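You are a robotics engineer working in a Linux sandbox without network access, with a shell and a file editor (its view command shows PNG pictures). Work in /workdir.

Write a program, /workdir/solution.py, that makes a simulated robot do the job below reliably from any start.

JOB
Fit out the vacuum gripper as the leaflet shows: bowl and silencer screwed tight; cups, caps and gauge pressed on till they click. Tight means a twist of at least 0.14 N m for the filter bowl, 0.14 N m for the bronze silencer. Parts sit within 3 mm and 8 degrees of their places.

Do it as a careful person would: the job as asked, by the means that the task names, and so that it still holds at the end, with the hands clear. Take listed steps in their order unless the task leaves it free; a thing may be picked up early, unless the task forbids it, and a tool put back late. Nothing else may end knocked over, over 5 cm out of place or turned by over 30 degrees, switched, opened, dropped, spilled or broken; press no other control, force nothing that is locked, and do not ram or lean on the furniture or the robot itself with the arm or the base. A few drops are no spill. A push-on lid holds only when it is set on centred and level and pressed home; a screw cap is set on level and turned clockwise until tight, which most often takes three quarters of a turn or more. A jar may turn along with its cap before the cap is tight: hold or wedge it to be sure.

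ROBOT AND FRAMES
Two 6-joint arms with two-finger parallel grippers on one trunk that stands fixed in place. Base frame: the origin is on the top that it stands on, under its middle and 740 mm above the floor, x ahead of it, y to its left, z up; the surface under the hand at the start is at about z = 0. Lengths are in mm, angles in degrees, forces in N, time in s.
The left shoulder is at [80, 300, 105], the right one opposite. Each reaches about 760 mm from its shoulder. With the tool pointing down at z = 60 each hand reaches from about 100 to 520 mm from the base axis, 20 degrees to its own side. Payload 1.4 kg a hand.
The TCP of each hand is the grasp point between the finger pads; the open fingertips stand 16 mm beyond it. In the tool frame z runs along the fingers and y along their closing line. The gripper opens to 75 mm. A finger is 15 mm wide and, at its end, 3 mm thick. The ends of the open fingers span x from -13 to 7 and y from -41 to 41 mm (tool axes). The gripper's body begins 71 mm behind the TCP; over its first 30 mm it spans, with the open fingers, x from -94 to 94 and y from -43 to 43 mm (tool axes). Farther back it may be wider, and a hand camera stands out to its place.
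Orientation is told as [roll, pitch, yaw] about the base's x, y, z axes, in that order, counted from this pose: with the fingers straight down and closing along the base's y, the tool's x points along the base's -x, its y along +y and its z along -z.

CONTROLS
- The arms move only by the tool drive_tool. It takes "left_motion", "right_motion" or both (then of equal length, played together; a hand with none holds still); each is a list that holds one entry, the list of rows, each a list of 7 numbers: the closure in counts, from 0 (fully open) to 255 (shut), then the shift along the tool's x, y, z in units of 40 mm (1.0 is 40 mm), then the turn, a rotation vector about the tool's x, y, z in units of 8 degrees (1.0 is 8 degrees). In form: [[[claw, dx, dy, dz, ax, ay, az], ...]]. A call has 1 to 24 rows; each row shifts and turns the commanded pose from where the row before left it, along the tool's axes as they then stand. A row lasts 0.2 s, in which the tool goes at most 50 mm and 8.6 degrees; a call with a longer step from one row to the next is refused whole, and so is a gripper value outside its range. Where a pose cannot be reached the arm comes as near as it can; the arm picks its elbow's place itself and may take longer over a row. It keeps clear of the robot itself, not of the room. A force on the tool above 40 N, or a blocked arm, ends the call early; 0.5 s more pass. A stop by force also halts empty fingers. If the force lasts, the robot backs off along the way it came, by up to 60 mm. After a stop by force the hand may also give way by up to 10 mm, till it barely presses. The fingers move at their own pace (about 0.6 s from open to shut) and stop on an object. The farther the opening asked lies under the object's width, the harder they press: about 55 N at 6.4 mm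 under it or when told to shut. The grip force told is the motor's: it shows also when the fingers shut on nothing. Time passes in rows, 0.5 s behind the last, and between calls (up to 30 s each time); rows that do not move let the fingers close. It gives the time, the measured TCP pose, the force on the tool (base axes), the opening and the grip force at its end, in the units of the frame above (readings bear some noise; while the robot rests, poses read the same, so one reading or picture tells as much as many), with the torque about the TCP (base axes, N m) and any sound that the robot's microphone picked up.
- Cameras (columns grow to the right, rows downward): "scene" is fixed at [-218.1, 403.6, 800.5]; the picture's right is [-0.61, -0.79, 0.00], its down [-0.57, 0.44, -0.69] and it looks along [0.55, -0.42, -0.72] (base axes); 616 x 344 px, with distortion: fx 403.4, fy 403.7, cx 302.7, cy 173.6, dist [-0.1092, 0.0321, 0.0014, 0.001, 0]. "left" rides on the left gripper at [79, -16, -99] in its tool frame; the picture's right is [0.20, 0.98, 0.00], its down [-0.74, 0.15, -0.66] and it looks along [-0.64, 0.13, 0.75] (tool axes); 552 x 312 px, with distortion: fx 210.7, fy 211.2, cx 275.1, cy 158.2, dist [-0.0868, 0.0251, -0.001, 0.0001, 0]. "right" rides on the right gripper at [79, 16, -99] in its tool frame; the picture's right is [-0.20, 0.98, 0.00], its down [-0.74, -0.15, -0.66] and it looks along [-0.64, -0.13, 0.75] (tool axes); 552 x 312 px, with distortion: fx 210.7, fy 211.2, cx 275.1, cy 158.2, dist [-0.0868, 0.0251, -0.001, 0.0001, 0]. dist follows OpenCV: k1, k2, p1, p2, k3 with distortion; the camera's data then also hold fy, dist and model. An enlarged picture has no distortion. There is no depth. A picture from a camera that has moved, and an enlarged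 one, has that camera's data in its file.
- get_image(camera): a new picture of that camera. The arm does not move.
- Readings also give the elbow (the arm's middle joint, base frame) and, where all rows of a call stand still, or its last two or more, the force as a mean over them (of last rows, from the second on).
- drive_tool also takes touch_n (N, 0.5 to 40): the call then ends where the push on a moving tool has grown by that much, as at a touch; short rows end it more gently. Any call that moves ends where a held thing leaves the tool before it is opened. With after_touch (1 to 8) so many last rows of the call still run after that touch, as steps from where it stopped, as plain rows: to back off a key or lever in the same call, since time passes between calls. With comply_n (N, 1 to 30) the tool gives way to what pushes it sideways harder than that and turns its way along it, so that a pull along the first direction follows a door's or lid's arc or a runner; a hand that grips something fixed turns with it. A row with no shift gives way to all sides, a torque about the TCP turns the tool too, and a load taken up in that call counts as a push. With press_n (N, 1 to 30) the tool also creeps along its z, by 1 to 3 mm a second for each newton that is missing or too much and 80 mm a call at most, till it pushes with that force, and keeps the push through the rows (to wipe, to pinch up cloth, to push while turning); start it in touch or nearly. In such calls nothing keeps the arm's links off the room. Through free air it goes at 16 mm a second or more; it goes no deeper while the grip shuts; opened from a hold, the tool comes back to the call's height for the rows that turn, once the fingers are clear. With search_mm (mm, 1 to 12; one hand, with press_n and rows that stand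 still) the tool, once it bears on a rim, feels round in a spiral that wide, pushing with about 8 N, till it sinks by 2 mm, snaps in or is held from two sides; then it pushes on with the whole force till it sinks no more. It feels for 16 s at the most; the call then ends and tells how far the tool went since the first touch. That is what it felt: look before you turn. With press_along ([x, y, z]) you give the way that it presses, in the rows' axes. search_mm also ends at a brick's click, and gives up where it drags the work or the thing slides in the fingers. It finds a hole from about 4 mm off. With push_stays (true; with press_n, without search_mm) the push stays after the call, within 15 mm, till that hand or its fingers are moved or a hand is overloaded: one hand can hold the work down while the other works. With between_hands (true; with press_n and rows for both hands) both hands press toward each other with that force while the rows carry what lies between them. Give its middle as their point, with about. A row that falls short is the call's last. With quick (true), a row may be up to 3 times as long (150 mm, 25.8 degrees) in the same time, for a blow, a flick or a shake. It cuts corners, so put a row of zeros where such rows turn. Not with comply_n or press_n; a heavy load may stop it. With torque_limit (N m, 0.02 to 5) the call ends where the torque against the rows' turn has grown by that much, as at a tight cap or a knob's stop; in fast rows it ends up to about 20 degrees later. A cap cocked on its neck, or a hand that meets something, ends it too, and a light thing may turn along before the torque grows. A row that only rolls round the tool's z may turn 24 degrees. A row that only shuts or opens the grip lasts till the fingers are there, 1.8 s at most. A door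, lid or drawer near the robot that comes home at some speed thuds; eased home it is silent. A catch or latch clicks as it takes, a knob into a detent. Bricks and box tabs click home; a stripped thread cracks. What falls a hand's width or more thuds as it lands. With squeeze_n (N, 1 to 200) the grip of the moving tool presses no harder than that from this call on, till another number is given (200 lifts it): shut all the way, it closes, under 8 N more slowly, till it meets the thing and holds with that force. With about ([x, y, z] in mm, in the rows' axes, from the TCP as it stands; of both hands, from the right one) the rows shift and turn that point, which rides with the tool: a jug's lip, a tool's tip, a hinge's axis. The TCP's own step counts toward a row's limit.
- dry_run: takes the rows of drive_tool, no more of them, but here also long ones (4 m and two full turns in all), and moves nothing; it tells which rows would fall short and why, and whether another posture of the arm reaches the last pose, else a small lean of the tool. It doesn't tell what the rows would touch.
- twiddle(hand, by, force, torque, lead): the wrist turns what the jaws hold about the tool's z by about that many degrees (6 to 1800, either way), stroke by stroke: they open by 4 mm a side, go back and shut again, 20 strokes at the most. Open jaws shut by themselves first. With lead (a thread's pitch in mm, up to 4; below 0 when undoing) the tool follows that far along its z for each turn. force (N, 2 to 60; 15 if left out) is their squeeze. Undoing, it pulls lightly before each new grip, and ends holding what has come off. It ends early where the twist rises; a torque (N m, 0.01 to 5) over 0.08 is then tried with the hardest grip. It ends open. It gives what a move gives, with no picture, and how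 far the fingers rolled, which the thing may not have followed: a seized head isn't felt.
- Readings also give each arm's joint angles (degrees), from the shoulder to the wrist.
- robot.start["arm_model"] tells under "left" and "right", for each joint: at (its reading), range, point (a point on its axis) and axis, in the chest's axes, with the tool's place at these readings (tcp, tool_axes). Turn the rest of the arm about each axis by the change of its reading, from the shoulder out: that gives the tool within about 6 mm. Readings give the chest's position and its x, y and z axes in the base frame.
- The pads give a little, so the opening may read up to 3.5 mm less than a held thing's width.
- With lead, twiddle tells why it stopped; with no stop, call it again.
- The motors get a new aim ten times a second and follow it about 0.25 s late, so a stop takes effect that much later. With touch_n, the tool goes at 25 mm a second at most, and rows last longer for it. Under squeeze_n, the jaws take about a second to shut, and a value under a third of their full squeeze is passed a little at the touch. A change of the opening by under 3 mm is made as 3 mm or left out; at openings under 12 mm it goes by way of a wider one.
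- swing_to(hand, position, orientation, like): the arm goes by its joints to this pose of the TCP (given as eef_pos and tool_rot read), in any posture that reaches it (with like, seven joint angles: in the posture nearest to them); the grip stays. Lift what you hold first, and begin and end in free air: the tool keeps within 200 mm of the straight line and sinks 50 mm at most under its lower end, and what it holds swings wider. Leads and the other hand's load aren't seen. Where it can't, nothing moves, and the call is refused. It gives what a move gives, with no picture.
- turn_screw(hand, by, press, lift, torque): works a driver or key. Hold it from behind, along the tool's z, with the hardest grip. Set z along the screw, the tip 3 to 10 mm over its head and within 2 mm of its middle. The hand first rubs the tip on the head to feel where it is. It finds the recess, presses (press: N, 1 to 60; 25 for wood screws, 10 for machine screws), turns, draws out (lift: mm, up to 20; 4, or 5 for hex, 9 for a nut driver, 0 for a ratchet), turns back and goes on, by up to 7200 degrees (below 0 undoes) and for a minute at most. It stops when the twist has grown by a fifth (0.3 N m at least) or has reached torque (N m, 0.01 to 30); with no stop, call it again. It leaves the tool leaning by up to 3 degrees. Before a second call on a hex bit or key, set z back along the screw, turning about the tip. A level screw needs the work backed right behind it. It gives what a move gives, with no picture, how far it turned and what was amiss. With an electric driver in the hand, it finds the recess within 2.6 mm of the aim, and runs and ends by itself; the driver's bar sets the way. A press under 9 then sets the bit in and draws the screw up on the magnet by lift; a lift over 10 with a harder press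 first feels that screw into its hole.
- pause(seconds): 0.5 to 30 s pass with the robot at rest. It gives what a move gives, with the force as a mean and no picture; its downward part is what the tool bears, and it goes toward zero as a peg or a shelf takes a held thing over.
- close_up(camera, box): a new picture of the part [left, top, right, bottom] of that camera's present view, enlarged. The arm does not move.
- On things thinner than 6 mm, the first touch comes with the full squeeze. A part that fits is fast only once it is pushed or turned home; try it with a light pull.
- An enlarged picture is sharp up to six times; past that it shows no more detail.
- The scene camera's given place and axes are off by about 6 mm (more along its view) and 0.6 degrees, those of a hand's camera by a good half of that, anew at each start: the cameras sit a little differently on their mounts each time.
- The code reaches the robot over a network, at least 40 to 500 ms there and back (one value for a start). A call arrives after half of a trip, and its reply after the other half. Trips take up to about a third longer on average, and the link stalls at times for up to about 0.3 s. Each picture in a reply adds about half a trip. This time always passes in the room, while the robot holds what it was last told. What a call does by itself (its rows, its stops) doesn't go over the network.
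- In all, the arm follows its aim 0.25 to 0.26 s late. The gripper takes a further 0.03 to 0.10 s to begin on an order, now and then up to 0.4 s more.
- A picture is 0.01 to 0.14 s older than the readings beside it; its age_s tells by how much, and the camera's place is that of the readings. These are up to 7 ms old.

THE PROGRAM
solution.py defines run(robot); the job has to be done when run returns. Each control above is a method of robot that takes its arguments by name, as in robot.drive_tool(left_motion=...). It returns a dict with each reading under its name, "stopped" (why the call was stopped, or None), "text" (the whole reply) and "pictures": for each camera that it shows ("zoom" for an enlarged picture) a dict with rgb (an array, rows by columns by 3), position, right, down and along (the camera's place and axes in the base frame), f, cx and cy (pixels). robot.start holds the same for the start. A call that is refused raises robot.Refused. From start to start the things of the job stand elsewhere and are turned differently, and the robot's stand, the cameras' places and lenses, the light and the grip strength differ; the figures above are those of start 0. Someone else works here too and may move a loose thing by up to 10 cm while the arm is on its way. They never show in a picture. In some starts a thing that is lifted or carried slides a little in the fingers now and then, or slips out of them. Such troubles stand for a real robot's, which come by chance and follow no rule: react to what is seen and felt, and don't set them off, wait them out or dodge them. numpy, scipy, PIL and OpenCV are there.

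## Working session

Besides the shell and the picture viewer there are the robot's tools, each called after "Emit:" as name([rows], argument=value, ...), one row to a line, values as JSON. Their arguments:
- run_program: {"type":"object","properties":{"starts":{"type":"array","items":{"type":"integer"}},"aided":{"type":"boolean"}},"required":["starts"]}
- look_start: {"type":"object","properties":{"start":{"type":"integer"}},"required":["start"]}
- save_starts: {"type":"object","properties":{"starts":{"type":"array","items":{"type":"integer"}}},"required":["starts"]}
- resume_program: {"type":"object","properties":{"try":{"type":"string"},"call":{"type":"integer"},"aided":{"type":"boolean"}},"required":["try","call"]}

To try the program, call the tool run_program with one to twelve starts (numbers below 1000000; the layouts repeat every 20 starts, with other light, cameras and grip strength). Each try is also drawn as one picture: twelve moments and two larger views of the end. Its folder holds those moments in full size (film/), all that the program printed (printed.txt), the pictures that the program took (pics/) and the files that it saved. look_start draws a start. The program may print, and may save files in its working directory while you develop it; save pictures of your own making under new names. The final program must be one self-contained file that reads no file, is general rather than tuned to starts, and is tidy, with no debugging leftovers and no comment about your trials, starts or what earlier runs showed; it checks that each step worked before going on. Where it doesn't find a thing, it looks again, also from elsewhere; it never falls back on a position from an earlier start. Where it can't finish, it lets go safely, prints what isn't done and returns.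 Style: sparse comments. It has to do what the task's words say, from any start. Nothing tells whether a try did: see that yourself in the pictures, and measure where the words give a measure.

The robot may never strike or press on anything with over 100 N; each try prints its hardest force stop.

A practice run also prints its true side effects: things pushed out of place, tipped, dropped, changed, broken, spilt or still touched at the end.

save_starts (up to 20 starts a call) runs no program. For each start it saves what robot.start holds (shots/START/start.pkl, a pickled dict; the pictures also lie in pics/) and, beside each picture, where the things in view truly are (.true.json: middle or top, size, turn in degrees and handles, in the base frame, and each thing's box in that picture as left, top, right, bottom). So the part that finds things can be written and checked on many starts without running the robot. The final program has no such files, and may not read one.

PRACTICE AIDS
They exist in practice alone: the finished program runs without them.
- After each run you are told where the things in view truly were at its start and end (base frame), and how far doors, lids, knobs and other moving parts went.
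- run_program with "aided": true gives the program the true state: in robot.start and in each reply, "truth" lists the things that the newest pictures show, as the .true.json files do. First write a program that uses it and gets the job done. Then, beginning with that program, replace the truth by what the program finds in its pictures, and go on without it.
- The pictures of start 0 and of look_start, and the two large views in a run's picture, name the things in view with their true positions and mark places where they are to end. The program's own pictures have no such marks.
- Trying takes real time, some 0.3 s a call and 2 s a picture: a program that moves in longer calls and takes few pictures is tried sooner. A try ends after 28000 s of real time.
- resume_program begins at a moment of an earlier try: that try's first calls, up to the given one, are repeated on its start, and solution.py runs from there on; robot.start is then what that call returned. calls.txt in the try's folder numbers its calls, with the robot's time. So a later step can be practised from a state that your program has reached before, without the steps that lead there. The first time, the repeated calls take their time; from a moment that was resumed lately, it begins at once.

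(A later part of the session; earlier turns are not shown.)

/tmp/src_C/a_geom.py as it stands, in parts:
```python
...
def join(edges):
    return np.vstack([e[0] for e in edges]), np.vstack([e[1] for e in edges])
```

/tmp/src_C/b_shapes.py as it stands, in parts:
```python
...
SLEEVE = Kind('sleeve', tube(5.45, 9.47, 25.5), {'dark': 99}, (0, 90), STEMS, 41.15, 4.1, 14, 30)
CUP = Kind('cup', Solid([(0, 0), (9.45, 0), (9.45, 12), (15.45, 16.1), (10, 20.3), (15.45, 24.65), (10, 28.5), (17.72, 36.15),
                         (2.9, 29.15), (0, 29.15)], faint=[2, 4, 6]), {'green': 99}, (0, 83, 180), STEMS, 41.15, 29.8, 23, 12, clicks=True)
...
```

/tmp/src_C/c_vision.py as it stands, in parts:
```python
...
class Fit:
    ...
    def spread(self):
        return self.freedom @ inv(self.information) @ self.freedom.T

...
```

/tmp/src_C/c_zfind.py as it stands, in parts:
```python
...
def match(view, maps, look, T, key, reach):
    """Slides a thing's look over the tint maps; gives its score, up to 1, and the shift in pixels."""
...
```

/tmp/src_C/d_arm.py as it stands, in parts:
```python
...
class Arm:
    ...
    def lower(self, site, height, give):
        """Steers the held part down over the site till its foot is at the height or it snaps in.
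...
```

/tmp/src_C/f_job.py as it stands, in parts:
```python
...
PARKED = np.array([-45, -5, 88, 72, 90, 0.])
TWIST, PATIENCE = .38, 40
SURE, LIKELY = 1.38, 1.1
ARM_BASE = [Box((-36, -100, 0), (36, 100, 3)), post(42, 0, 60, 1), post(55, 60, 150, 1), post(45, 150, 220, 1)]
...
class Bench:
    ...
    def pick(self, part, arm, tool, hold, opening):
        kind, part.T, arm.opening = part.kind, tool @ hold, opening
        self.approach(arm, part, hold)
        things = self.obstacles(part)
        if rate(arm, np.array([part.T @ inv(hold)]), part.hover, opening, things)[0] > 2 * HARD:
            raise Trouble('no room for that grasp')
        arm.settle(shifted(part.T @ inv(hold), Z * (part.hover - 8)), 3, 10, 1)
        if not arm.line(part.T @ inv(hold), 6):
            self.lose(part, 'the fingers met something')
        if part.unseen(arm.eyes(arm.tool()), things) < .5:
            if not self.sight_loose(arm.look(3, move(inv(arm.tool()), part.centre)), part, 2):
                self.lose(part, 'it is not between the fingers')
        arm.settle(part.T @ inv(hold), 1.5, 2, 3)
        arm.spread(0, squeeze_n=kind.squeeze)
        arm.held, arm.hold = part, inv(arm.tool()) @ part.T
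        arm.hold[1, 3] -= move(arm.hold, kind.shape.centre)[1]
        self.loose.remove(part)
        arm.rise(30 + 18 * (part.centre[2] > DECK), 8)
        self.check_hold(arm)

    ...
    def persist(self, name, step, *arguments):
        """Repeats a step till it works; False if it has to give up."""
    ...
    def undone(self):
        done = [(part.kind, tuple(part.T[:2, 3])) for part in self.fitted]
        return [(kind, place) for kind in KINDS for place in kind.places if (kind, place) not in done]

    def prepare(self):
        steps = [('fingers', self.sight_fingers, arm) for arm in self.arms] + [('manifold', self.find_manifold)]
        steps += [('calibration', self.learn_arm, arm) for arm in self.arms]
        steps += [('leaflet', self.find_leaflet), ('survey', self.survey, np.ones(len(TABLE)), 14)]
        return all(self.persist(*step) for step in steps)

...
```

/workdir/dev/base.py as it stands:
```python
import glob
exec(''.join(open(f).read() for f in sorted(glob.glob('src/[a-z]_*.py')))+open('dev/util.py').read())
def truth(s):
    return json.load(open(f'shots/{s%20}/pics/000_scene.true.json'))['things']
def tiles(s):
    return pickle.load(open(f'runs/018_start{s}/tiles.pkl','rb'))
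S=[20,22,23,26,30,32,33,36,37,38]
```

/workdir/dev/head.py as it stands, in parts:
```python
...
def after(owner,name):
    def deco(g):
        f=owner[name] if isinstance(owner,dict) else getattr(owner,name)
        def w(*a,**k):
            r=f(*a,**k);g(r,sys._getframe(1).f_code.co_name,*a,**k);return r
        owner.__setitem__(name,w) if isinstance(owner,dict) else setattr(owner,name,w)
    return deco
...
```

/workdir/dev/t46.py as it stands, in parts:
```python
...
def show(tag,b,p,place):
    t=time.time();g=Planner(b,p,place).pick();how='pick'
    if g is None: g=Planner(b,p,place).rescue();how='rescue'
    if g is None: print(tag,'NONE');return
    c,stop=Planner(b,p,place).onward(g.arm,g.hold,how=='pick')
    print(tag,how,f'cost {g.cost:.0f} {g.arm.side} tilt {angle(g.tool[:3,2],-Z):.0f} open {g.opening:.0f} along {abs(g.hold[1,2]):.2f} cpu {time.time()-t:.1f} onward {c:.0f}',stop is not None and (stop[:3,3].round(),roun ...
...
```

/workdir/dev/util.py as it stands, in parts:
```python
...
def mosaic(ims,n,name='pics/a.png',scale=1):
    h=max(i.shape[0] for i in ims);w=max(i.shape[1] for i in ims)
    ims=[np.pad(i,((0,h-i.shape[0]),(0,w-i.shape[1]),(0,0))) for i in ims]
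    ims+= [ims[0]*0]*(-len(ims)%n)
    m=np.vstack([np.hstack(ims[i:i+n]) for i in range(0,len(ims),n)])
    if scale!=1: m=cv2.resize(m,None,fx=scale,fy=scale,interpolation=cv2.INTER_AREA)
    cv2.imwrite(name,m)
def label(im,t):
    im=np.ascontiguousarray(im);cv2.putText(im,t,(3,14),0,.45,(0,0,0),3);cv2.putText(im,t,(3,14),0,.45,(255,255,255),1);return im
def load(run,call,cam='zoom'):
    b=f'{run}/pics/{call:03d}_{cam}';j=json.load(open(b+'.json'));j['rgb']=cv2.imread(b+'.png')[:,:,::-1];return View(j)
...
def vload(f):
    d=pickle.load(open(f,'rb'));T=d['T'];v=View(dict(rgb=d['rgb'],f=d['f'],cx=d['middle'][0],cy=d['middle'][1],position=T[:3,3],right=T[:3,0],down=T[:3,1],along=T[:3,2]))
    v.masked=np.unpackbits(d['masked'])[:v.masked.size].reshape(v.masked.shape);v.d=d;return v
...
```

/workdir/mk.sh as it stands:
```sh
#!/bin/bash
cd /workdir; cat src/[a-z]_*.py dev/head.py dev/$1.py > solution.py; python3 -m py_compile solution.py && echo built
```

```bash
cd /workdir && python3 - <<'E'
exec(open('dev/base.py').read())
ims=[]
for s,ns in ((113,(749,767)),(113,(823,838)),(117,(742,755)),(122,(808,821))):
    for n in ns:
        ims.append(label(show(vload(f'runs/030_start{s}/v{n:04d}_held.pkl'),(),1),f'{s} {n}'))
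mosaic(ims,4,scale=.7)
E
for s in 112 114 115 116 118 119 120 121; do grep -h -A4 "enter False.*w 2[4-8]" runs/030_start$s/log.txt | grep -v held | cut -c1-150 | grep "enter\|ease "; done
```

```text
    enter False foot [ 1.3  0.7 40.6] lean [-0.6 -0.2] F [1.8 0.  6.7] tq [2. 6. 3.] lag [-0.1 -0.2 10.3] w 26.1 # 775
    ease True foot [ 0.5  1.2 32.4] lean [0.1 0. ] F [-3.9 -1.7  0.6] tq [-5.  4.  4.] lag [-0.7  0.4  4.7] w 33.3 # 777
    ease True foot [ 0.5  1.2 32.4] lean [0.1 0. ] F [-3.9 -1.7  0.6] tq [-5.  4.  4.] lag [-0.7  0.4  4.7] w 33.3 # 777
    enter False foot [ 1.5 -0.6 39.8] lean [-0.6  0.4] F [ 2.3 -2.2  4.8] tq [9. 4. 0.] lag [1.2 1.4 8.9] w 26.5 # 821
    ease True foot [ 1.6 -0.5 35.1] lean [-0.2 -0.1] F [-1.1  0.5  0.4] tq [4. 1. 2.] lag [1.5 1.3 4.4] w 32.9 # 822
    ease True foot [ 1.6 -0.5 35.1] lean [-0.2 -0.1] F [-1.1  0.5  0.4] tq [4. 1. 2.] lag [1.5 1.3 4.4] w 32.9 # 822
    enter False foot [ 2.1 -2.  40.9] lean [-0.6  0.6] F [ 2.2 -3.   3.2] tq [ 7. -1.  0.] lag [ 5.3 -0.2  5.6] w 26.3 # 673
    enter False foot [ 1.2 -1.3 39.5] lean [-0.6  0.3] F [-0.4  1.4  2.3] tq [3. 6. 2.] lag [ 3.3 -0.5  7.6] w 26.3 # 686
    ease False foot [ 0.9 -1.3 39.3] lean [-0.6  0.3] F [-0.5  0.2  2.1] tq [-2.  4. -3.] lag [ 3.  -0.5  7.4] w 33.7 # 687
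    ease False foot [ 0.9 -1.3 39.3] lean [-0.6  0.3] F [-0.5  0.2  2.1] tq [-2.  4. -3.] lag [ 3.  -0.5  7.4] w 33.7 # 687
    enter False foot [ 0.3 -0.1 39.2] lean [-0.4  0.4] F [ 2.6 -1.9  5. ] tq [2. 4. 5.] lag [2.1 2.1 8.4] w 26.2 # 627
    ease False foot [-0.6  0.5 29.8] lean [ 0.6 -0.3] F [0.2 0.8 0. ] tq [-1. -2. -4.] lag [0. 0. 0.] w 33.2 # 629
    ease True foot [-0.6  0.5 29.8] lean [ 0.6 -0.3] F [0.2 0.8 0. ] tq [-1. -2. -4.] lag [0. 0. 0.] w 33.2 # 629
    enter False foot [ 0.4  0.8 39. ] lean [-0.3 -0.3] F [-1.9 -1.   2.1] tq [-4.  6. -2.] lag [-1.7  0.  11.7] w 25.1 # 674
    ease True foot [ 0.3  0.5 31.1] lean [0.3 0.4] F [-0.6  0.1  0.5] tq [3. 4. 1.] lag [-1.5  0.1  3.8] w 33.2 # 675
    ease True foot [ 0.3  0.5 31.1] lean [0.3 0.4] F [-0.6  0.1  0.5] tq [3. 4. 1.] lag [-1.5  0.1  3.8] w 33.2 # 675
    enter False foot [-0.4 -1.  40.1] lean [-0.4  0.2] F [ 2.1 -1.6  7.9] tq [ 5.  5. -2.] lag [ 0.7 -0.8 10.8] w 24.9 # 716
    ease True foot [-1.7 -0.6 29.1] lean [ 0.3 -0.1] F [0.  1.2 0.7] tq [ 2.  2. -1.] lag [-0.4 -0.6  2.4] w 33.0 # 718
    ease True foot [-1.7 -0.6 29.1] lean [ 0.3 -0.1] F [0.  1.2 0.7] tq [ 2.  2. -1.] lag [-0.4 -0.6  2.4] w 33.0 # 718
    enter False foot [ 0.8 -0.6 39.2] lean [-0.5  0.2] F [ 1.2 -0.6  5.8] tq [ 5.  7. -2.] lag [ 3.3 -1.2 10.1] w 25.8 # 673
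    ease True foot [-1.1  0.2 33. ] lean [ 0.3 -0.2] F [-0.4  0.6  1.8] tq [4. 7. 0.] lag [ 1.7 -0.7  3.9] w 32.8 # 674
    ease True foot [-1.1  0.2 33. ] lean [ 0.3 -0.2] F [-0.4  0.6  1.8] tq [4. 7. 0.] lag [ 1.7 -0.7  3.9] w 32.8 # 674
    enter False foot [-0.1  0.4 38. ] lean [-0.8 -0.4] F [-0.5 -1.5  1.2] tq [4. 1. 2.] lag [-2.2 -0.1  5.3] w 25.8 # 642
    ease True foot [ 0.2  0.3 33.4] lean [-0.2 -0.1] F [1.3 0.2 1.2] tq [-1. -1.  0.] lag [-1.6 -0.   0.7] w 33.0 # 643
    ease True foot [ 0.2  0.3 33.4] lean [-0.2 -0.1] F [1.3 0.2 1.2] tq [-1. -1.  0.] lag [-1.6 -0.   0.7] w 33.0 # 643
    enter False foot [-0.4 -0.1 39.5] lean [-0.4 -0.3] F [-2.6 -1.   5.6] tq [-2.  3.  1.] lag [-3.  -0.2 10.4] w 26.0 # 756
    ease True foot [ 0.2  0.3 34.8] lean [-0.2 -0.2] F [-1.  1.  1.] tq [-2.  5.  2.] lag [-2.2  0.3  5.7] w 33.0 # 757
    ease True foot [ 0.2  0.3 34.8] lean [-0.2 -0.2] F [-1.  1.  1.] tq [-2.  5.  2.] lag [-2.2  0.3  5.7] w 33.0 # 757
    enter False foot [ 0.2 -1.9 39.2] lean [-0.5  0.3] F [-5.   2.6  2.7] tq [-8.  0. -3.] lag [ 0.4 -2.2 11.3] w 25.9 # 681
    ease False foot [ 1.2 -1.3 37.3] lean [-0.4  0.2] F [-1.5  2.   2.9] tq [ 1. -7. -2.] lag [ 1.3 -1.7 11.8] w 33.9 # 683
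    ease False foot [ 1.2 -1.3 37.3] lean [-0.4  0.2] F [-1.5  2.   2.9] tq [ 1. -7. -2.] lag [ 1.3 -1.7 11.8] w 33.9 # 683
    enter False foot [-0.3  1.3 38.9] lean [-0.4 -0.5] F [0.6 0.9 4. ] tq [-8.  9.  4.] lag [-3.5 -0.4 10.5] w 25.7 # 603
    ease True foot [-0.4  1.3 33.9] lean [-0.1 -0.2] F [0.  0.5 1.2] tq [-2.  3.  1.] lag [-3.5 -0.3  5.4] w 32.9 # 604
    ease True foot [-0.4  1.3 33.9] lean [-0.1 -0.2] F [0.  0.5 1.2] tq [-2.  3.  1.] lag [-3.5 -0.3  5.4] w 32.9 # 604
    enter False foot [ 0.   0.2 40.1] lean [-0.6 -0.4] F [ 1.3 -0.3  5.1] tq [-1. 11.  0.] lag [ 0.2 -1.8  9.4] w 25.7 # 641
    ease True foot [ 2.4  0.7 33.9] lean [-0.7 -0.2] F [-2.7 -1.3  0.8] tq [-6.  3.  1.] lag [ 2.5 -1.2  6. ] w 33.5 # 643
    ease True foot [ 2.4  0.7 33.9] lean [-0.7 -0.2] F [-2.7 -1.3  0.8] tq [-6.  3.  1.] lag [ 2.5 -1.2  6. ] w 33.5 # 643
    enter False foot [ 0.6 -0.6 39.7] lean [-0.5  0.2] F [0.7 0.  5.6] tq [-5.  6. -2.] lag [-1.6 -0.  10.9] w 25.4 # 645
    ease True foot [ 0.9  2.2 33.4] lean [-0.1 -0.8] F [0.  0.6 1.5] tq [ 9.  1. -2.] lag [-1.1  2.3  4.5] w 32.7 # 646
    ease True foot [ 0.9  2.2 33.4] lean [-0.1 -0.8] F [0.  0.6 1.5] tq [ 9.  1. -2.] lag [-1.1  2.3  4.5] w 32.7 # 646
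```

View /workdir/pics/a.png

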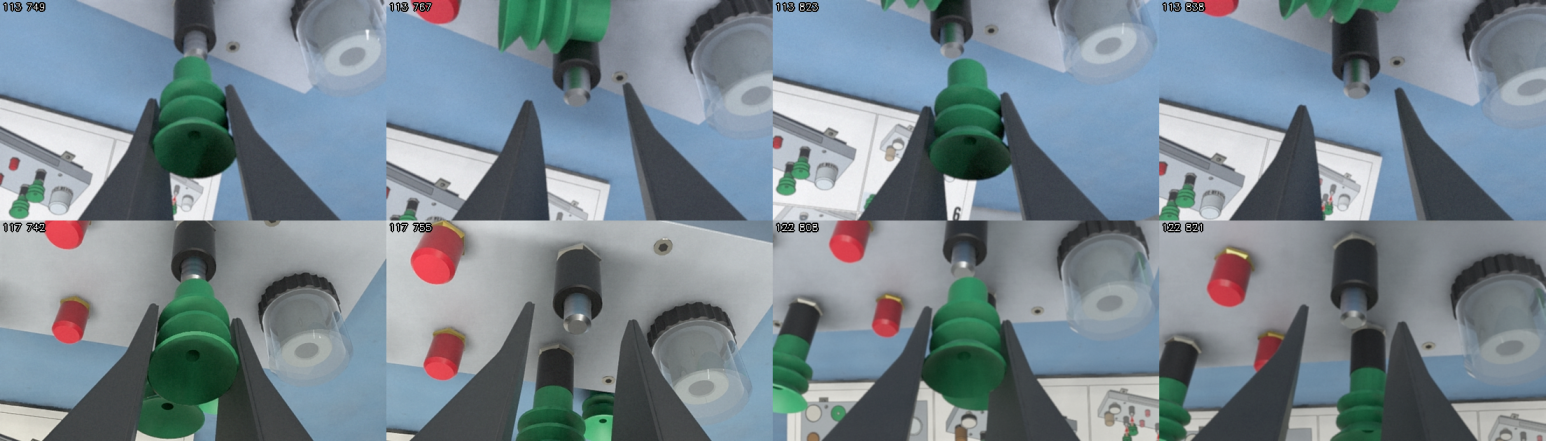

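```bash
cd /workdir && cat > dev/t51.py <<'E'
import pickle,glob,re,sys,numpy as np
for run in sorted(glob.glob(f'runs/{sys.argv[1]}*')):
    L=open(run+'/log.txt').read().splitlines();log=pickle.load(open(run+'/log.pkl','rb'));out=[]
    for i,l in enumerate(L):
        m=re.match(r'cup plan .* (left|right) tilt (\d+) lean (-?\d+) at \[(.*)\] # (\d+)',l)
        if not m: continue
        side,n=m[1],int(m[5]);nxt=next((j for j in range(i+1,len(L)) if ' plan ' in L[j]),len(L));seg='\n'.join(L[i:nxt])
        for k in range(n,min(n+25,len(log))):
            if log[k][1].get('squeeze_n')==12:
                w=[log[j][2].get(side+'_width') for j in range(k,k+8) if log[j][2].get(side+'_width')];g=log[k][2][side+'_grip_force']
                e=re.findall(r'enter (\w)',seg);z=re.findall(r'eased (\w)',seg)
                out.append(f'{side[0]}{m[3]} w{w[0]:.1f}/{w[-1]:.1f} g{g:.0f} {"".join(e)}{"".join(z).lower()}{"!" if "not in the fingers" in seg else ""}');break
    print(run[5:],' | '.join(out))
E
python3 dev/t51.py 030; python3 dev/t51.py 026
```

```text
030_start112 r14 w28.1/32.7 g11 T | r14 w26.1/26.0 g8 Ft | l21 w29.7/26.5 g4 Ft | l21 w28.3/25.4 g5  | r7 w27.8/32.6 g9 T
030_start113 r14 w27.6/25.2 g14 F! | r21 w25.5/25.5 g9 F! | l21 w28.3/32.9 g4 FT | l7 w28.3/25.2 g4  | r14 w27.3/24.8 g12 Ft | r-60 w33.2/33.2 g15  | r-102 w33.2/33.2 g15  | r-36 w24.8/23.4 g16  | r156 w24.8/23.4 g16  | l-36 w28.7/26.2 g15  | r14 w24.8/22.8 g6  | r144 w24.8/22.8 g6  | l-36 w28.3/24.8 g12  | r14 w28.0/32.5 g12 T | r83 w28.0/25.9 g5  | l-36 w28.7/25.9 g14  | r7 w28.3/32.9 g11 T
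030_start114 l14 w27.4/32.6 g6 T | l28 w29.2/26.3 g4 FFt | l0 w27.8/32.2 g14  | l14 w27.8/32.2 g14  | l14 w27.8/32.2 g14  | r28 w55.9/55.9 g0  | l-14 w27.8/32.2 g14 T | r7 w30.0/33.3 g9 T
030_start115 l7 w28.2/26.2 g8 Ft | r14 w29.5/24.9 g11 Ft | l7 w29.3/24.9 g10 FT | l14 w28.4/32.6 g4 T
030_start116 l7 w29.6/25.8 g10 Ft | r7 w27.8/32.8 g8 T | l7 w28.1/32.5 g5 T | l14 w28.7/32.8 g7 FT
030_start117 l14 w28.1/25.7 g11 Ft | r14 w29.4/33.0 g5 T | l7 w28.7/26.1 g13 F! | l14 w28.7/32.3 g5 T | l156 w23.8/22.8 g7  | r-36 w28.7/25.7 g6  | r14 w26.1/32.7 g7 T
030_start118 r7 w28.6/25.8 g5 Ft | r7 w26.5/26.0 g11  | r14 w26.5/26.0 g11 T | l14 w29.3/25.9 g7  | r7 w25.9/25.9 g8 Ft | r54 w30.1/25.9 g4  | r7 w28.8/32.5 g6 T
030_start119 l14 w29.4/25.9 g7 Ft | l21 w29.3/32.5 g8 FT | l14 w29.8/33.1 g4 T | l-36 w27.4/25.8 g6  | r7 w29.0/32.6 g5 T
030_start120 r7 w27.9/25.7 g9 Ft | r7 w27.4/25.7 g6 Ft | r7 w28.5/32.8 g6 T | l28 w26.8/32.8 g11 FFT
030_start121 l7 w29.4/25.1 g12 Ft | l14 w29.2/32.7 g10 T | l7 w29.7/32.7 g4 T | l0 w27.8/32.4 g6 T
030_start122 l14 w28.3/25.8 g11 Ft | l28 w27.2/32.5 g6 T | l14 w26.3/26.3 g7 F! | l14 w28.3/32.5 g11 T | l-36 w26.9/25.5 g6  | r14 w28.6/32.5 g12 T
030_start123 l14 w27.7/25.7 g9 T | l14 w28.6/32.8 g5 T | l0 w28.6/32.8 g5 T | l14 w26.8/33.2 g7 T
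026_start74 
026_start75 
026_start76 
026_start77 
026_start78 
026_start79 
026_start81 
026_start82 
026_start83 
026_start86 
026_start91 
026_start92 
```

```bash
cd /workdir && python3 - <<'E'
import pickle,glob,collections
for f in sorted(glob.glob('runs/*/log.pkl')):
    try: log=pickle.load(open(f,'rb'))
    except Exception as e: continue
    out=[]
    for k,e in enumerate(log):
        if len(e)<3: continue
        q=e[1].get('squeeze_n') if isinstance(e[1],dict) else None
        if q is not None and q<30 and q!=12:
            side='left' if 'left_motion' in e[1] else 'right'
            w=[log[j][2].get(side+'_width') for j in range(k,min(k+6,len(log))) if log[j][2].get(side+'_width')]
            out.append(f'{q}:{w[0]:.1f}/{w[-1]:.1f}')
    if out: print(f[5:-8],' '.join(out[:14]))
E
ls dev
```

```text
023_start67 1:25.7/27.5
base.py
base0.py
cmp.py
fit0.py
h8.py
head.py
init.pkl
kin0.py
l.py
l2.py
l3.py
m.py
probe2.pkl
sum.py
t1.py
t10.py
t11.py
t12.py
t13.py
t14.py
t15.py
t16.py
t17.py
t18.py
t19.py
t2.py
t20.py
t21.py
t22.py
t23.py
t24.py
t25.py
t3.py
t30.py
t31.py
t32.py
t33.py
t34.py
t35.py
t36.py
t37.py
t38.py
t39.py
t4.py
t40.py
t41.py
t42.py
t43.py
t44.py
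t45.py
t46.py
t47.py
t48.py
t49.py
t5.py
t50.py
t51.py
t6.py
t7.py
t8.py
t9.py
tr.py
util.py
x1.py
x10.py
x11.py
x12.py
x13.py
x14.py
x15.py
x16.py
x2.py
x3.py
x4.py
x5.py
x6.py
x7.py
x8.py
x9.py
```

```bash
cd /workdir && cat dev/x13.py; echo ----; cat dev/x14.py; echo ----; cat dev/x15.py; ls runs | grep "^02[2-5]"; tail -30 runs/023_start67/log.txt | cut -c1-170
```

```text
def main(robot):
    import re
    b=Bench(robot);arm=b.arms[1];ch=arm.chain;rng=np.random.default_rng(0);out=[]
    arm.opening=36;arm.wait(4)
    while len(out)<500:
        h=np.radians(rng.uniform(-50,20));d=rng.uniform(60,130);u=np.array([np.cos(h),np.sin(h),0])
        R=tool_axes(0,-rng.uniform(-35,35),rng.uniform(-180,180));z=rng.uniform(20,70)
        tools=np.array([pose(ch.base+u*r+Z*z,R) for r in np.linspace(d+140,d-20,21)])
        q,within=ch.inverse(tools);m=np.minimum(q-ch.limits[:,0],ch.limits[:,1]-q).min(1)
        n=int(np.cumprod((m>1)&within).sum())
        if n<12: continue
        qs=np.vstack([np.linspace(arm.q,q[0],4)[1:3],q[:n]])
        try: r=robot.dry_run(right_motion=[arm.rows(ch.forward(qs)[0])])
        except robot.Refused as e: print(e);continue
        out.append((qs,r['text']))
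    pickle.dump((out,robot.start['arm_model']),open('probe.pkl','wb'))
----
def main(robot):
    b=restore(robot,'021_start67/state_12.pkl');b.work();b.retire()
----
def main(robot):
    b=restore(robot,'026_start83/state_13.pkl');print(b.work());b.persist('parking',b.retire)
022_start72
023_start67
024_start67
025_start67
cup plan 17.5 left tilt 21 at [468.7 201.1  17.1] 742
      [746] loose 0.91 210 [-0.1  3.6 -1.5  0.   0.1 -0. ]
      [749] loose 0.84 249 [-0.5 -0.9  1.6 -0.1 -0.   0. ]
      [755] held 0.70 147 [ 0.2 -0.6 -0.1 -1.4  0.5 -0.5]
   held 26.0 [ 0.2 -0.6 -0.1 -1.4  0.5 -0.5]
      [759] held 0.82 172 [-0.3 -0.1  0.1 -0.2  0.1 -0.1]
   held 26.0 [-0.3 -0.1  0.1 -0.2  0.1 -0.1]
      [760] manifold 0.75 906 [-0.6 -1.5  0.7 -0.2 -0.2  0. ]
      [762] manifold 0.70 881 [-1.4 -1.2 -0.2 -0.1 -0.2  0. ]
      [764] manifold 0.72 926 [-0.7 -1.3 -0.1 -0.1 -0.2 -0. ]
    aimed foot [-0.5 -0.2 45.6] lean [0.3 0. ] F [-0.6  1.6 -1. ] tq [ 0.  0. -4.] lag [ 0.2  1.4 -3. ] w 26.0 t 1032.4
False
    lowered foot [-0.3 -1.  40.1] lean [-0.4  0.3] F [0.  0.7 0.7] tq [-1.  1. -3.] lag [-0.  -0.2  6.3] w 26.0 t 1038.5
saved w at call 771 t 1038.5
      [772] held 0.82 175 [-0.1  0.   0.1 -0.1  0.1 -0. ]
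    soft foot [ 0.6 -0.5 40.3] lean [-0.4  0.4] F [ 1.4 -3.1  2.5] tq [7. 2. 2.] lag [0.9 0.2 6.4] w 25.7 t 1040.7
    soft foot [ 1.4 -0.2 38.9] lean [-0.5  0.4] F [-4.9  4.1 -1.3] tq [ 1. -1. -1.] lag [1.6 0.5 5. ] w 27.0 t 1042.6
      [775] held 0.86 184 [-0.8  0.5 -0.   0.8  1.1  0.3]
    seen foot [ 1.3  0.7 38.8] lean [-0.4 -0.9] F [-4.9  4.1 -1.3] tq [ 1. -1. -1.] lag [1.6 0.5 5. ] w 27.0 t 1042.6
    down foot [ 1.7  0.2 38.9] lean [-0.8 -0.3] F [-3.   2.9  1.2] tq [-3.  0.  5.] lag [ 1.7 -0.1  7.9] w 27.5 t 1046.3
    down foot [ 1.9 -0.7 38.9] lean [-0.8 -0.2] F [-2.5  3.8  0.2] tq [-3. -4. -1.] lag [ 1.7 -1.  10.8] w 27.5 t 1047.3
    down foot [ 2.6 -0.8 38.9] lean [-0.2  0.4] F [ 5.1 -4.2  7.3] tq [ 8. -1.  0.] lag [ 2.6 -0.9 13.9] w 27.5 t 1049.5
      [779] held 0.78 181 [-2.   0.1  0.1  0.5  2.8  0.2]
    seen foot [ 1.4  0.8 39. ] lean [ 1.3 -2. ] F [ 5.1 -4.2  7.3] tq [ 8. -1.  0.] lag [ 2.6 -0.9 13.9] w 27.5 t 1049.5
```

```bash
cd /workdir && python3 - <<'E'
def sub(f,a,b):
    s=open(f).read();assert s.count(a)==1,(f,a,s.count(a));open(f,'w').write(s.replace(a,b))
J='src/f_job.py'
sub(J,'''        arm.spread(0, squeeze_n=kind.squeeze)
        arm.held, arm.hold = part''','''        arm.spread(ROUND_CUP if kind is CUP and part.standing else 0, squeeze_n=kind.squeeze)
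        arm.held, arm.hold = part''')
sub(J,'TWIST, PATIENCE = .38, 40\n','TWIST, PATIENCE, ROUND_CUP = .38, 40, 31.5\n')
E
cat > dev/x17.py <<'E'
@after(Bench,'check_hold')
def _(r,who,b,arm): print('    check',who,'w',arm.width,'grip',arm.reply.get(arm.side+'_grip_force'),'#',SPY.n)
def main(robot):
    b=Bench(robot);b.prepare()
    ok=all(b.persist(kind.name,b.install,kind,np.array(place)) for kind,place in b.undone() if kind in(SLEEVE,CUP));print(ok)
E
./mk.sh x17
```

```text
built
```

Emit:
run_program(starts=[113,117,122,120], aided=true)

```text
start 113: the program ran to its end; ended at 840 s after 633 calls; force stops 0; side effects: none; picture: runs/031_start113/film.png
truly, at the start (base frame, mm): spacer sleeve middle [538.0, -36.0, 13.0], turned 36.0 degrees; spacer sleeve middle [304.0, 96.0, 13.0], turned -52.0 degrees; spacer sleeve middle [228.0, 21.0, 13.0], turned 127.0 degrees; spacer sleeve middle [473.0, 90.0, 13.0], turned -97.0 degrees; filter element middle [333.0, -575.0, 13.0], turned 68.0 degrees; ejector cartridge middle [229.0, -393.0, 22.0], turned -150.0 degrees; suction cup middle [325.0, 205.0, 18.0], turned -28.0 degrees; suction cup middle [371.0, 312.0, 18.0], turned -38.0 degrees; suction cup middle [161.0, 199.0, 18.0], turned 54.0 degrees; blanking cap middle [555.0, -357.0, 9.0], turned 14.0 degrees; blanking cap middle [129.0, -149.0, 9.0], turned 163.0 degrees; filter bowl middle [453.0, -317.0, 22.0], turned 68.0 degrees; bronze silencer middle [446.0, -420.0, 16.0], turned 96.0 degrees; vacuum gauge middle [312.0, -362.0, 38.0], turned -111.0 degrees; parts stand middle [321.0, -338.0, 17.0], turned -111.0 degrees; gripper leaflet middle [680.0, -125.0, 133.0], turned -89.0 degrees
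truly, at the end (base frame, mm): spacer sleeve middle [356.0, -155.0, 63.0], turned 32.0 degrees; spacer sleeve middle [414.0, -155.0, 63.0], turned -92.0 degrees; spacer sleeve middle [356.0, -45.0, 63.0], turned -118.0 degrees; filter element middle [333.0, -575.0, 13.0], turned 68.0 degrees; suction cup middle [356.0, -155.0, 93.0], turned -74.0 degrees; suction cup middle [356.0, -45.0, 93.0], turned -65.0 degrees; suction cup middle [414.0, -155.0, 93.0], turned 27.0 degrees; blanking cap middle [555.0, -357.0, 9.0], turned 14.0 degrees; filter bowl middle [453.0, -317.0, 22.0], turned 68.0 degrees; bronze silencer middle [446.0, -420.0, 16.0], turned 96.0 degrees; vacuum gauge middle [312.0, -362.0, 38.0], turned -111.0 degrees; parts stand middle [321.0, -338.0, 17.0], turned -111.0 degrees; gripper leaflet middle [680.0, -125.0, 133.0], turned -89.0 degrees
done True calls 633 t 838.0 cpu 183

start 117: the program ran to its end; ended at 724 s after 392 calls; force stops 0; side effects: none; picture: runs/031_start117/film.png
truly, at the start (base frame, mm): spacer sleeve middle [222.0, 34.0, 13.0], turned 157.0 degrees; spacer sleeve middle [235.0, 207.0, 13.0], turned -20.0 degrees; spacer sleeve middle [612.0, 202.0, 13.0], turned 61.0 degrees; spacer sleeve middle [269.0, 299.0, 13.0], turned 159.0 degrees; filter element middle [480.0, 49.0, 13.0], turned 71.0 degrees; ejector cartridge middle [320.0, -180.0, 22.0], turned 112.0 degrees; suction cup middle [494.0, 152.0, 18.0], turned -84.0 degrees; suction cup middle [382.0, 296.0, 18.0], turned -44.0 degrees; suction cup middle [284.0, 243.0, 18.0], turned -99.0 degrees; suction cup middle [272.0, 90.0, 18.0], turned 39.0 degrees; blanking cap middle [533.0, -141.0, 9.0], turned -167.0 degrees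; blanking cap middle [150.0, 27.0, 9.0], turned -79.0 degrees; filter bowl middle [293.0, -124.0, 22.0], turned 12.0 degrees; bronze silencer middle [289.0, -56.0, 16.0], turned -157.0 degrees; vacuum gauge middle [437.0, -186.0, 38.0], turned -119.0 degrees; parts stand middle [449.0, -164.0, 17.0], turned -119.0 degrees
truly, at the end (base frame, mm): spacer sleeve middle [414.0, 105.0, 63.0], turned -175.0 degrees; spacer sleeve middle [356.0, -5.0, 63.0], turned 141.0 degrees; spacer sleeve middle [356.0, 105.0, 63.0], turned 118.0 degrees; filter element middle [480.0, 49.0, 13.0], turned 71.0 degrees; ejector cartridge middle [320.0, -180.0, 22.0], turned 112.0 degrees; suction cup middle [356.0, -5.0, 93.0], turned -84.0 degrees; suction cup middle [414.0, 105.0, 93.0], turned -74.0 degrees; suction cup middle [356.0, 105.0, 93.0], turned -100.0 degrees; suction cup middle [414.0, -5.0, 93.0], turned -2.0 degrees; blanking cap middle [533.0, -141.0, 9.0], turned -167.0 degrees; blanking cap middle [150.0, 27.0, 9.0], turned -79.0 degrees; filter bowl middle [293.0, -124.0, 22.0], turned 12.0 degrees; bronze silencer middle [289.0, -56.0, 16.0], turned -157.0 degrees; vacuum gauge middle [437.0, -186.0, 38.0], turned -119.0 degrees; parts stand middle [449.0, -164.0, 17.0], turned -119.0 degrees; gripper leaflet middle [677.0, -55.0, 133.0], turned -89.0 degrees
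done True calls 392 t 721.0 cpu 115

start 122: the program ran to its end; ended at 972 s after 571 calls; force stops 0; side effects: none; picture: runs/031_start122/film.png
truly, at the start (base frame, mm): spacer sleeve middle [301.0, 134.0, 13.0], turned 123.0 degrees; spacer sleeve middle [538.0, 31.0, 13.0], turned -123.0 degrees; spacer sleeve middle [487.0, 309.0, 13.0], turned 25.0 degrees; spacer sleeve middle [269.0, 292.0, 13.0], turned 92.0 degrees; filter element middle [209.0, 26.0, 13.0], turned 44.0 degrees; ejector cartridge middle [475.0, -61.0, 22.0], turned -177.0 degrees; suction cup middle [259.0, 207.0, 18.0], turned 176.0 degrees; suction cup middle [367.0, 151.0, 18.0], turned -77.0 degrees; suction cup middle [340.0, 224.0, 18.0], turned 67.0 degrees; suction cup middle [517.0, 207.0, 18.0], turned 62.0 degrees; blanking cap middle [266.0, -48.0, 9.0], turned -111.0 degrees; blanking cap middle [106.0, -87.0, 9.0], turned -51.0 degrees; filter bowl middle [421.0, -395.0, 22.0], turned 80.0 degrees; bronze silencer middle [299.0, -216.0, 16.0], turned 25.0 degrees; vacuum gauge middle [305.0, -338.0, 38.0], turned -91.0 degrees; parts stand middle [306.0, -313.0, 17.0], turned -91.0 degrees
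truly, at the end (base frame, mm): spacer sleeve middle [356.0, -105.0, 63.0], turned -139.0 degrees; spacer sleeve middle [414.0, -105.0, 63.0], turned 2.0 degrees; filter element middle [209.0, 26.0, 13.0], turned 44.0 degrees; ejector cartridge middle [475.0, -61.0, 22.0], turned -177.0 degrees; suction cup middle [356.0, -105.0, 93.0], turned -44.0 degrees; suction cup middle [414.0, 5.0, 93.0], turned 46.0 degrees; suction cup middle [414.0, -105.0, 93.0], turned 26.0 degrees; blanking cap middle [266.0, -48.0, 9.0], turned -111.0 degrees; blanking cap middle [106.0, -87.0, 9.0], turned -51.0 degrees; filter bowl middle [421.0, -395.0, 22.0], turned 80.0 degrees; bronze silencer middle [299.0, -216.0, 16.0], turned 25.0 degrees; vacuum gauge middle [305.0, -338.0, 38.0], turned -91.0 degrees; parts stand middle [306.0, -313.0, 17.0], turned -91.0 degrees; gripper leaflet middle [673.0, -12.0, 133.0], turned -90.0 degrees
done True calls 571 t 969.3 cpu 176

start 120: the program ran to its end; ended at 911 s after 499 calls; force stops 0; side effects: none; picture: runs/031_start120/film.png
truly, at the start (base frame, mm): spacer sleeve middle [210.0, 154.0, 13.0], turned 25.0 degrees; spacer sleeve middle [151.0, 68.0, 13.0], turned -26.0 degrees; spacer sleeve middle [426.0, 59.0, 13.0], turned 173.0 degrees; filter element middle [373.0, -561.0, 13.0], turned -111.0 degrees; ejector cartridge middle [244.0, -285.0, 22.0], turned -33.0 degrees; suction cup middle [286.0, 109.0, 18.0], turned 49.0 degrees; suction cup middle [66.0, 100.0, 18.0], turned 69.0 degrees; suction cup middle [192.0, -54.0, 18.0], turned -58.0 degrees; suction cup middle [519.0, 172.0, 18.0], turned 158.0 degrees; blanking cap middle [467.0, -115.0, 9.0], turned 136.0 degrees;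 blanking cap middle [191.0, -164.0, 9.0], turned 65.0 degrees; filter bowl middle [463.0, -222.0, 22.0], turned -84.0 degrees; bronze silencer middle [278.0, -481.0, 16.0], turned 42.0 degrees; vacuum gauge middle [394.0, -378.0, 38.0], turned -116.0 degrees; parts stand middle [405.0, -356.0, 17.0], turned -116.0 degrees; gripper leaflet middle [629.0, -166.0, 133.0], turned -89.0 degrees
truly, at the end (base frame, mm): spacer sleeve middle [364.0, -155.0, 63.0], turned -17.0 degrees; spacer sleeve middle [364.0, -45.0, 63.0], turned -60.0 degrees; spacer sleeve middle [306.0, -155.0, 63.0], turned 33.0 degrees; spacer sleeve middle [305.0, -45.0, 63.0], turned 162.0 degrees; filter element middle [373.0, -561.0, 13.0], turned -111.0 degrees; ejector cartridge middle [244.0, -285.0, 22.0], turned -33.0 degrees; suction cup middle [364.0, -155.0, 93.0], turned -3.0 degrees; suction cup middle [364.0, -45.0, 93.0], turned 97.0 degrees; suction cup middle [306.0, -155.0, 93.0], turned -2.0 degrees; suction cup middle [306.0, -45.0, 93.0], turned 154.0 degrees; blanking cap middle [467.0, -115.0, 9.0], turned 136.0 degrees; blanking cap middle [191.0, -164.0, 9.0], turned 65.0 degrees; filter bowl middle [463.0, -222.0, 22.0], turned -84.0 degrees; bronze silencer middle [278.0, -481.0, 16.0], turned 42.0 degrees; vacuum gauge middle [394.0, -378.0, 38.0], turned -116.0 degrees; parts stand middle [405.0, -356.0, 17.0], turned -116.0 degrees
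done True calls 499 t 907.6 cpu 138
```

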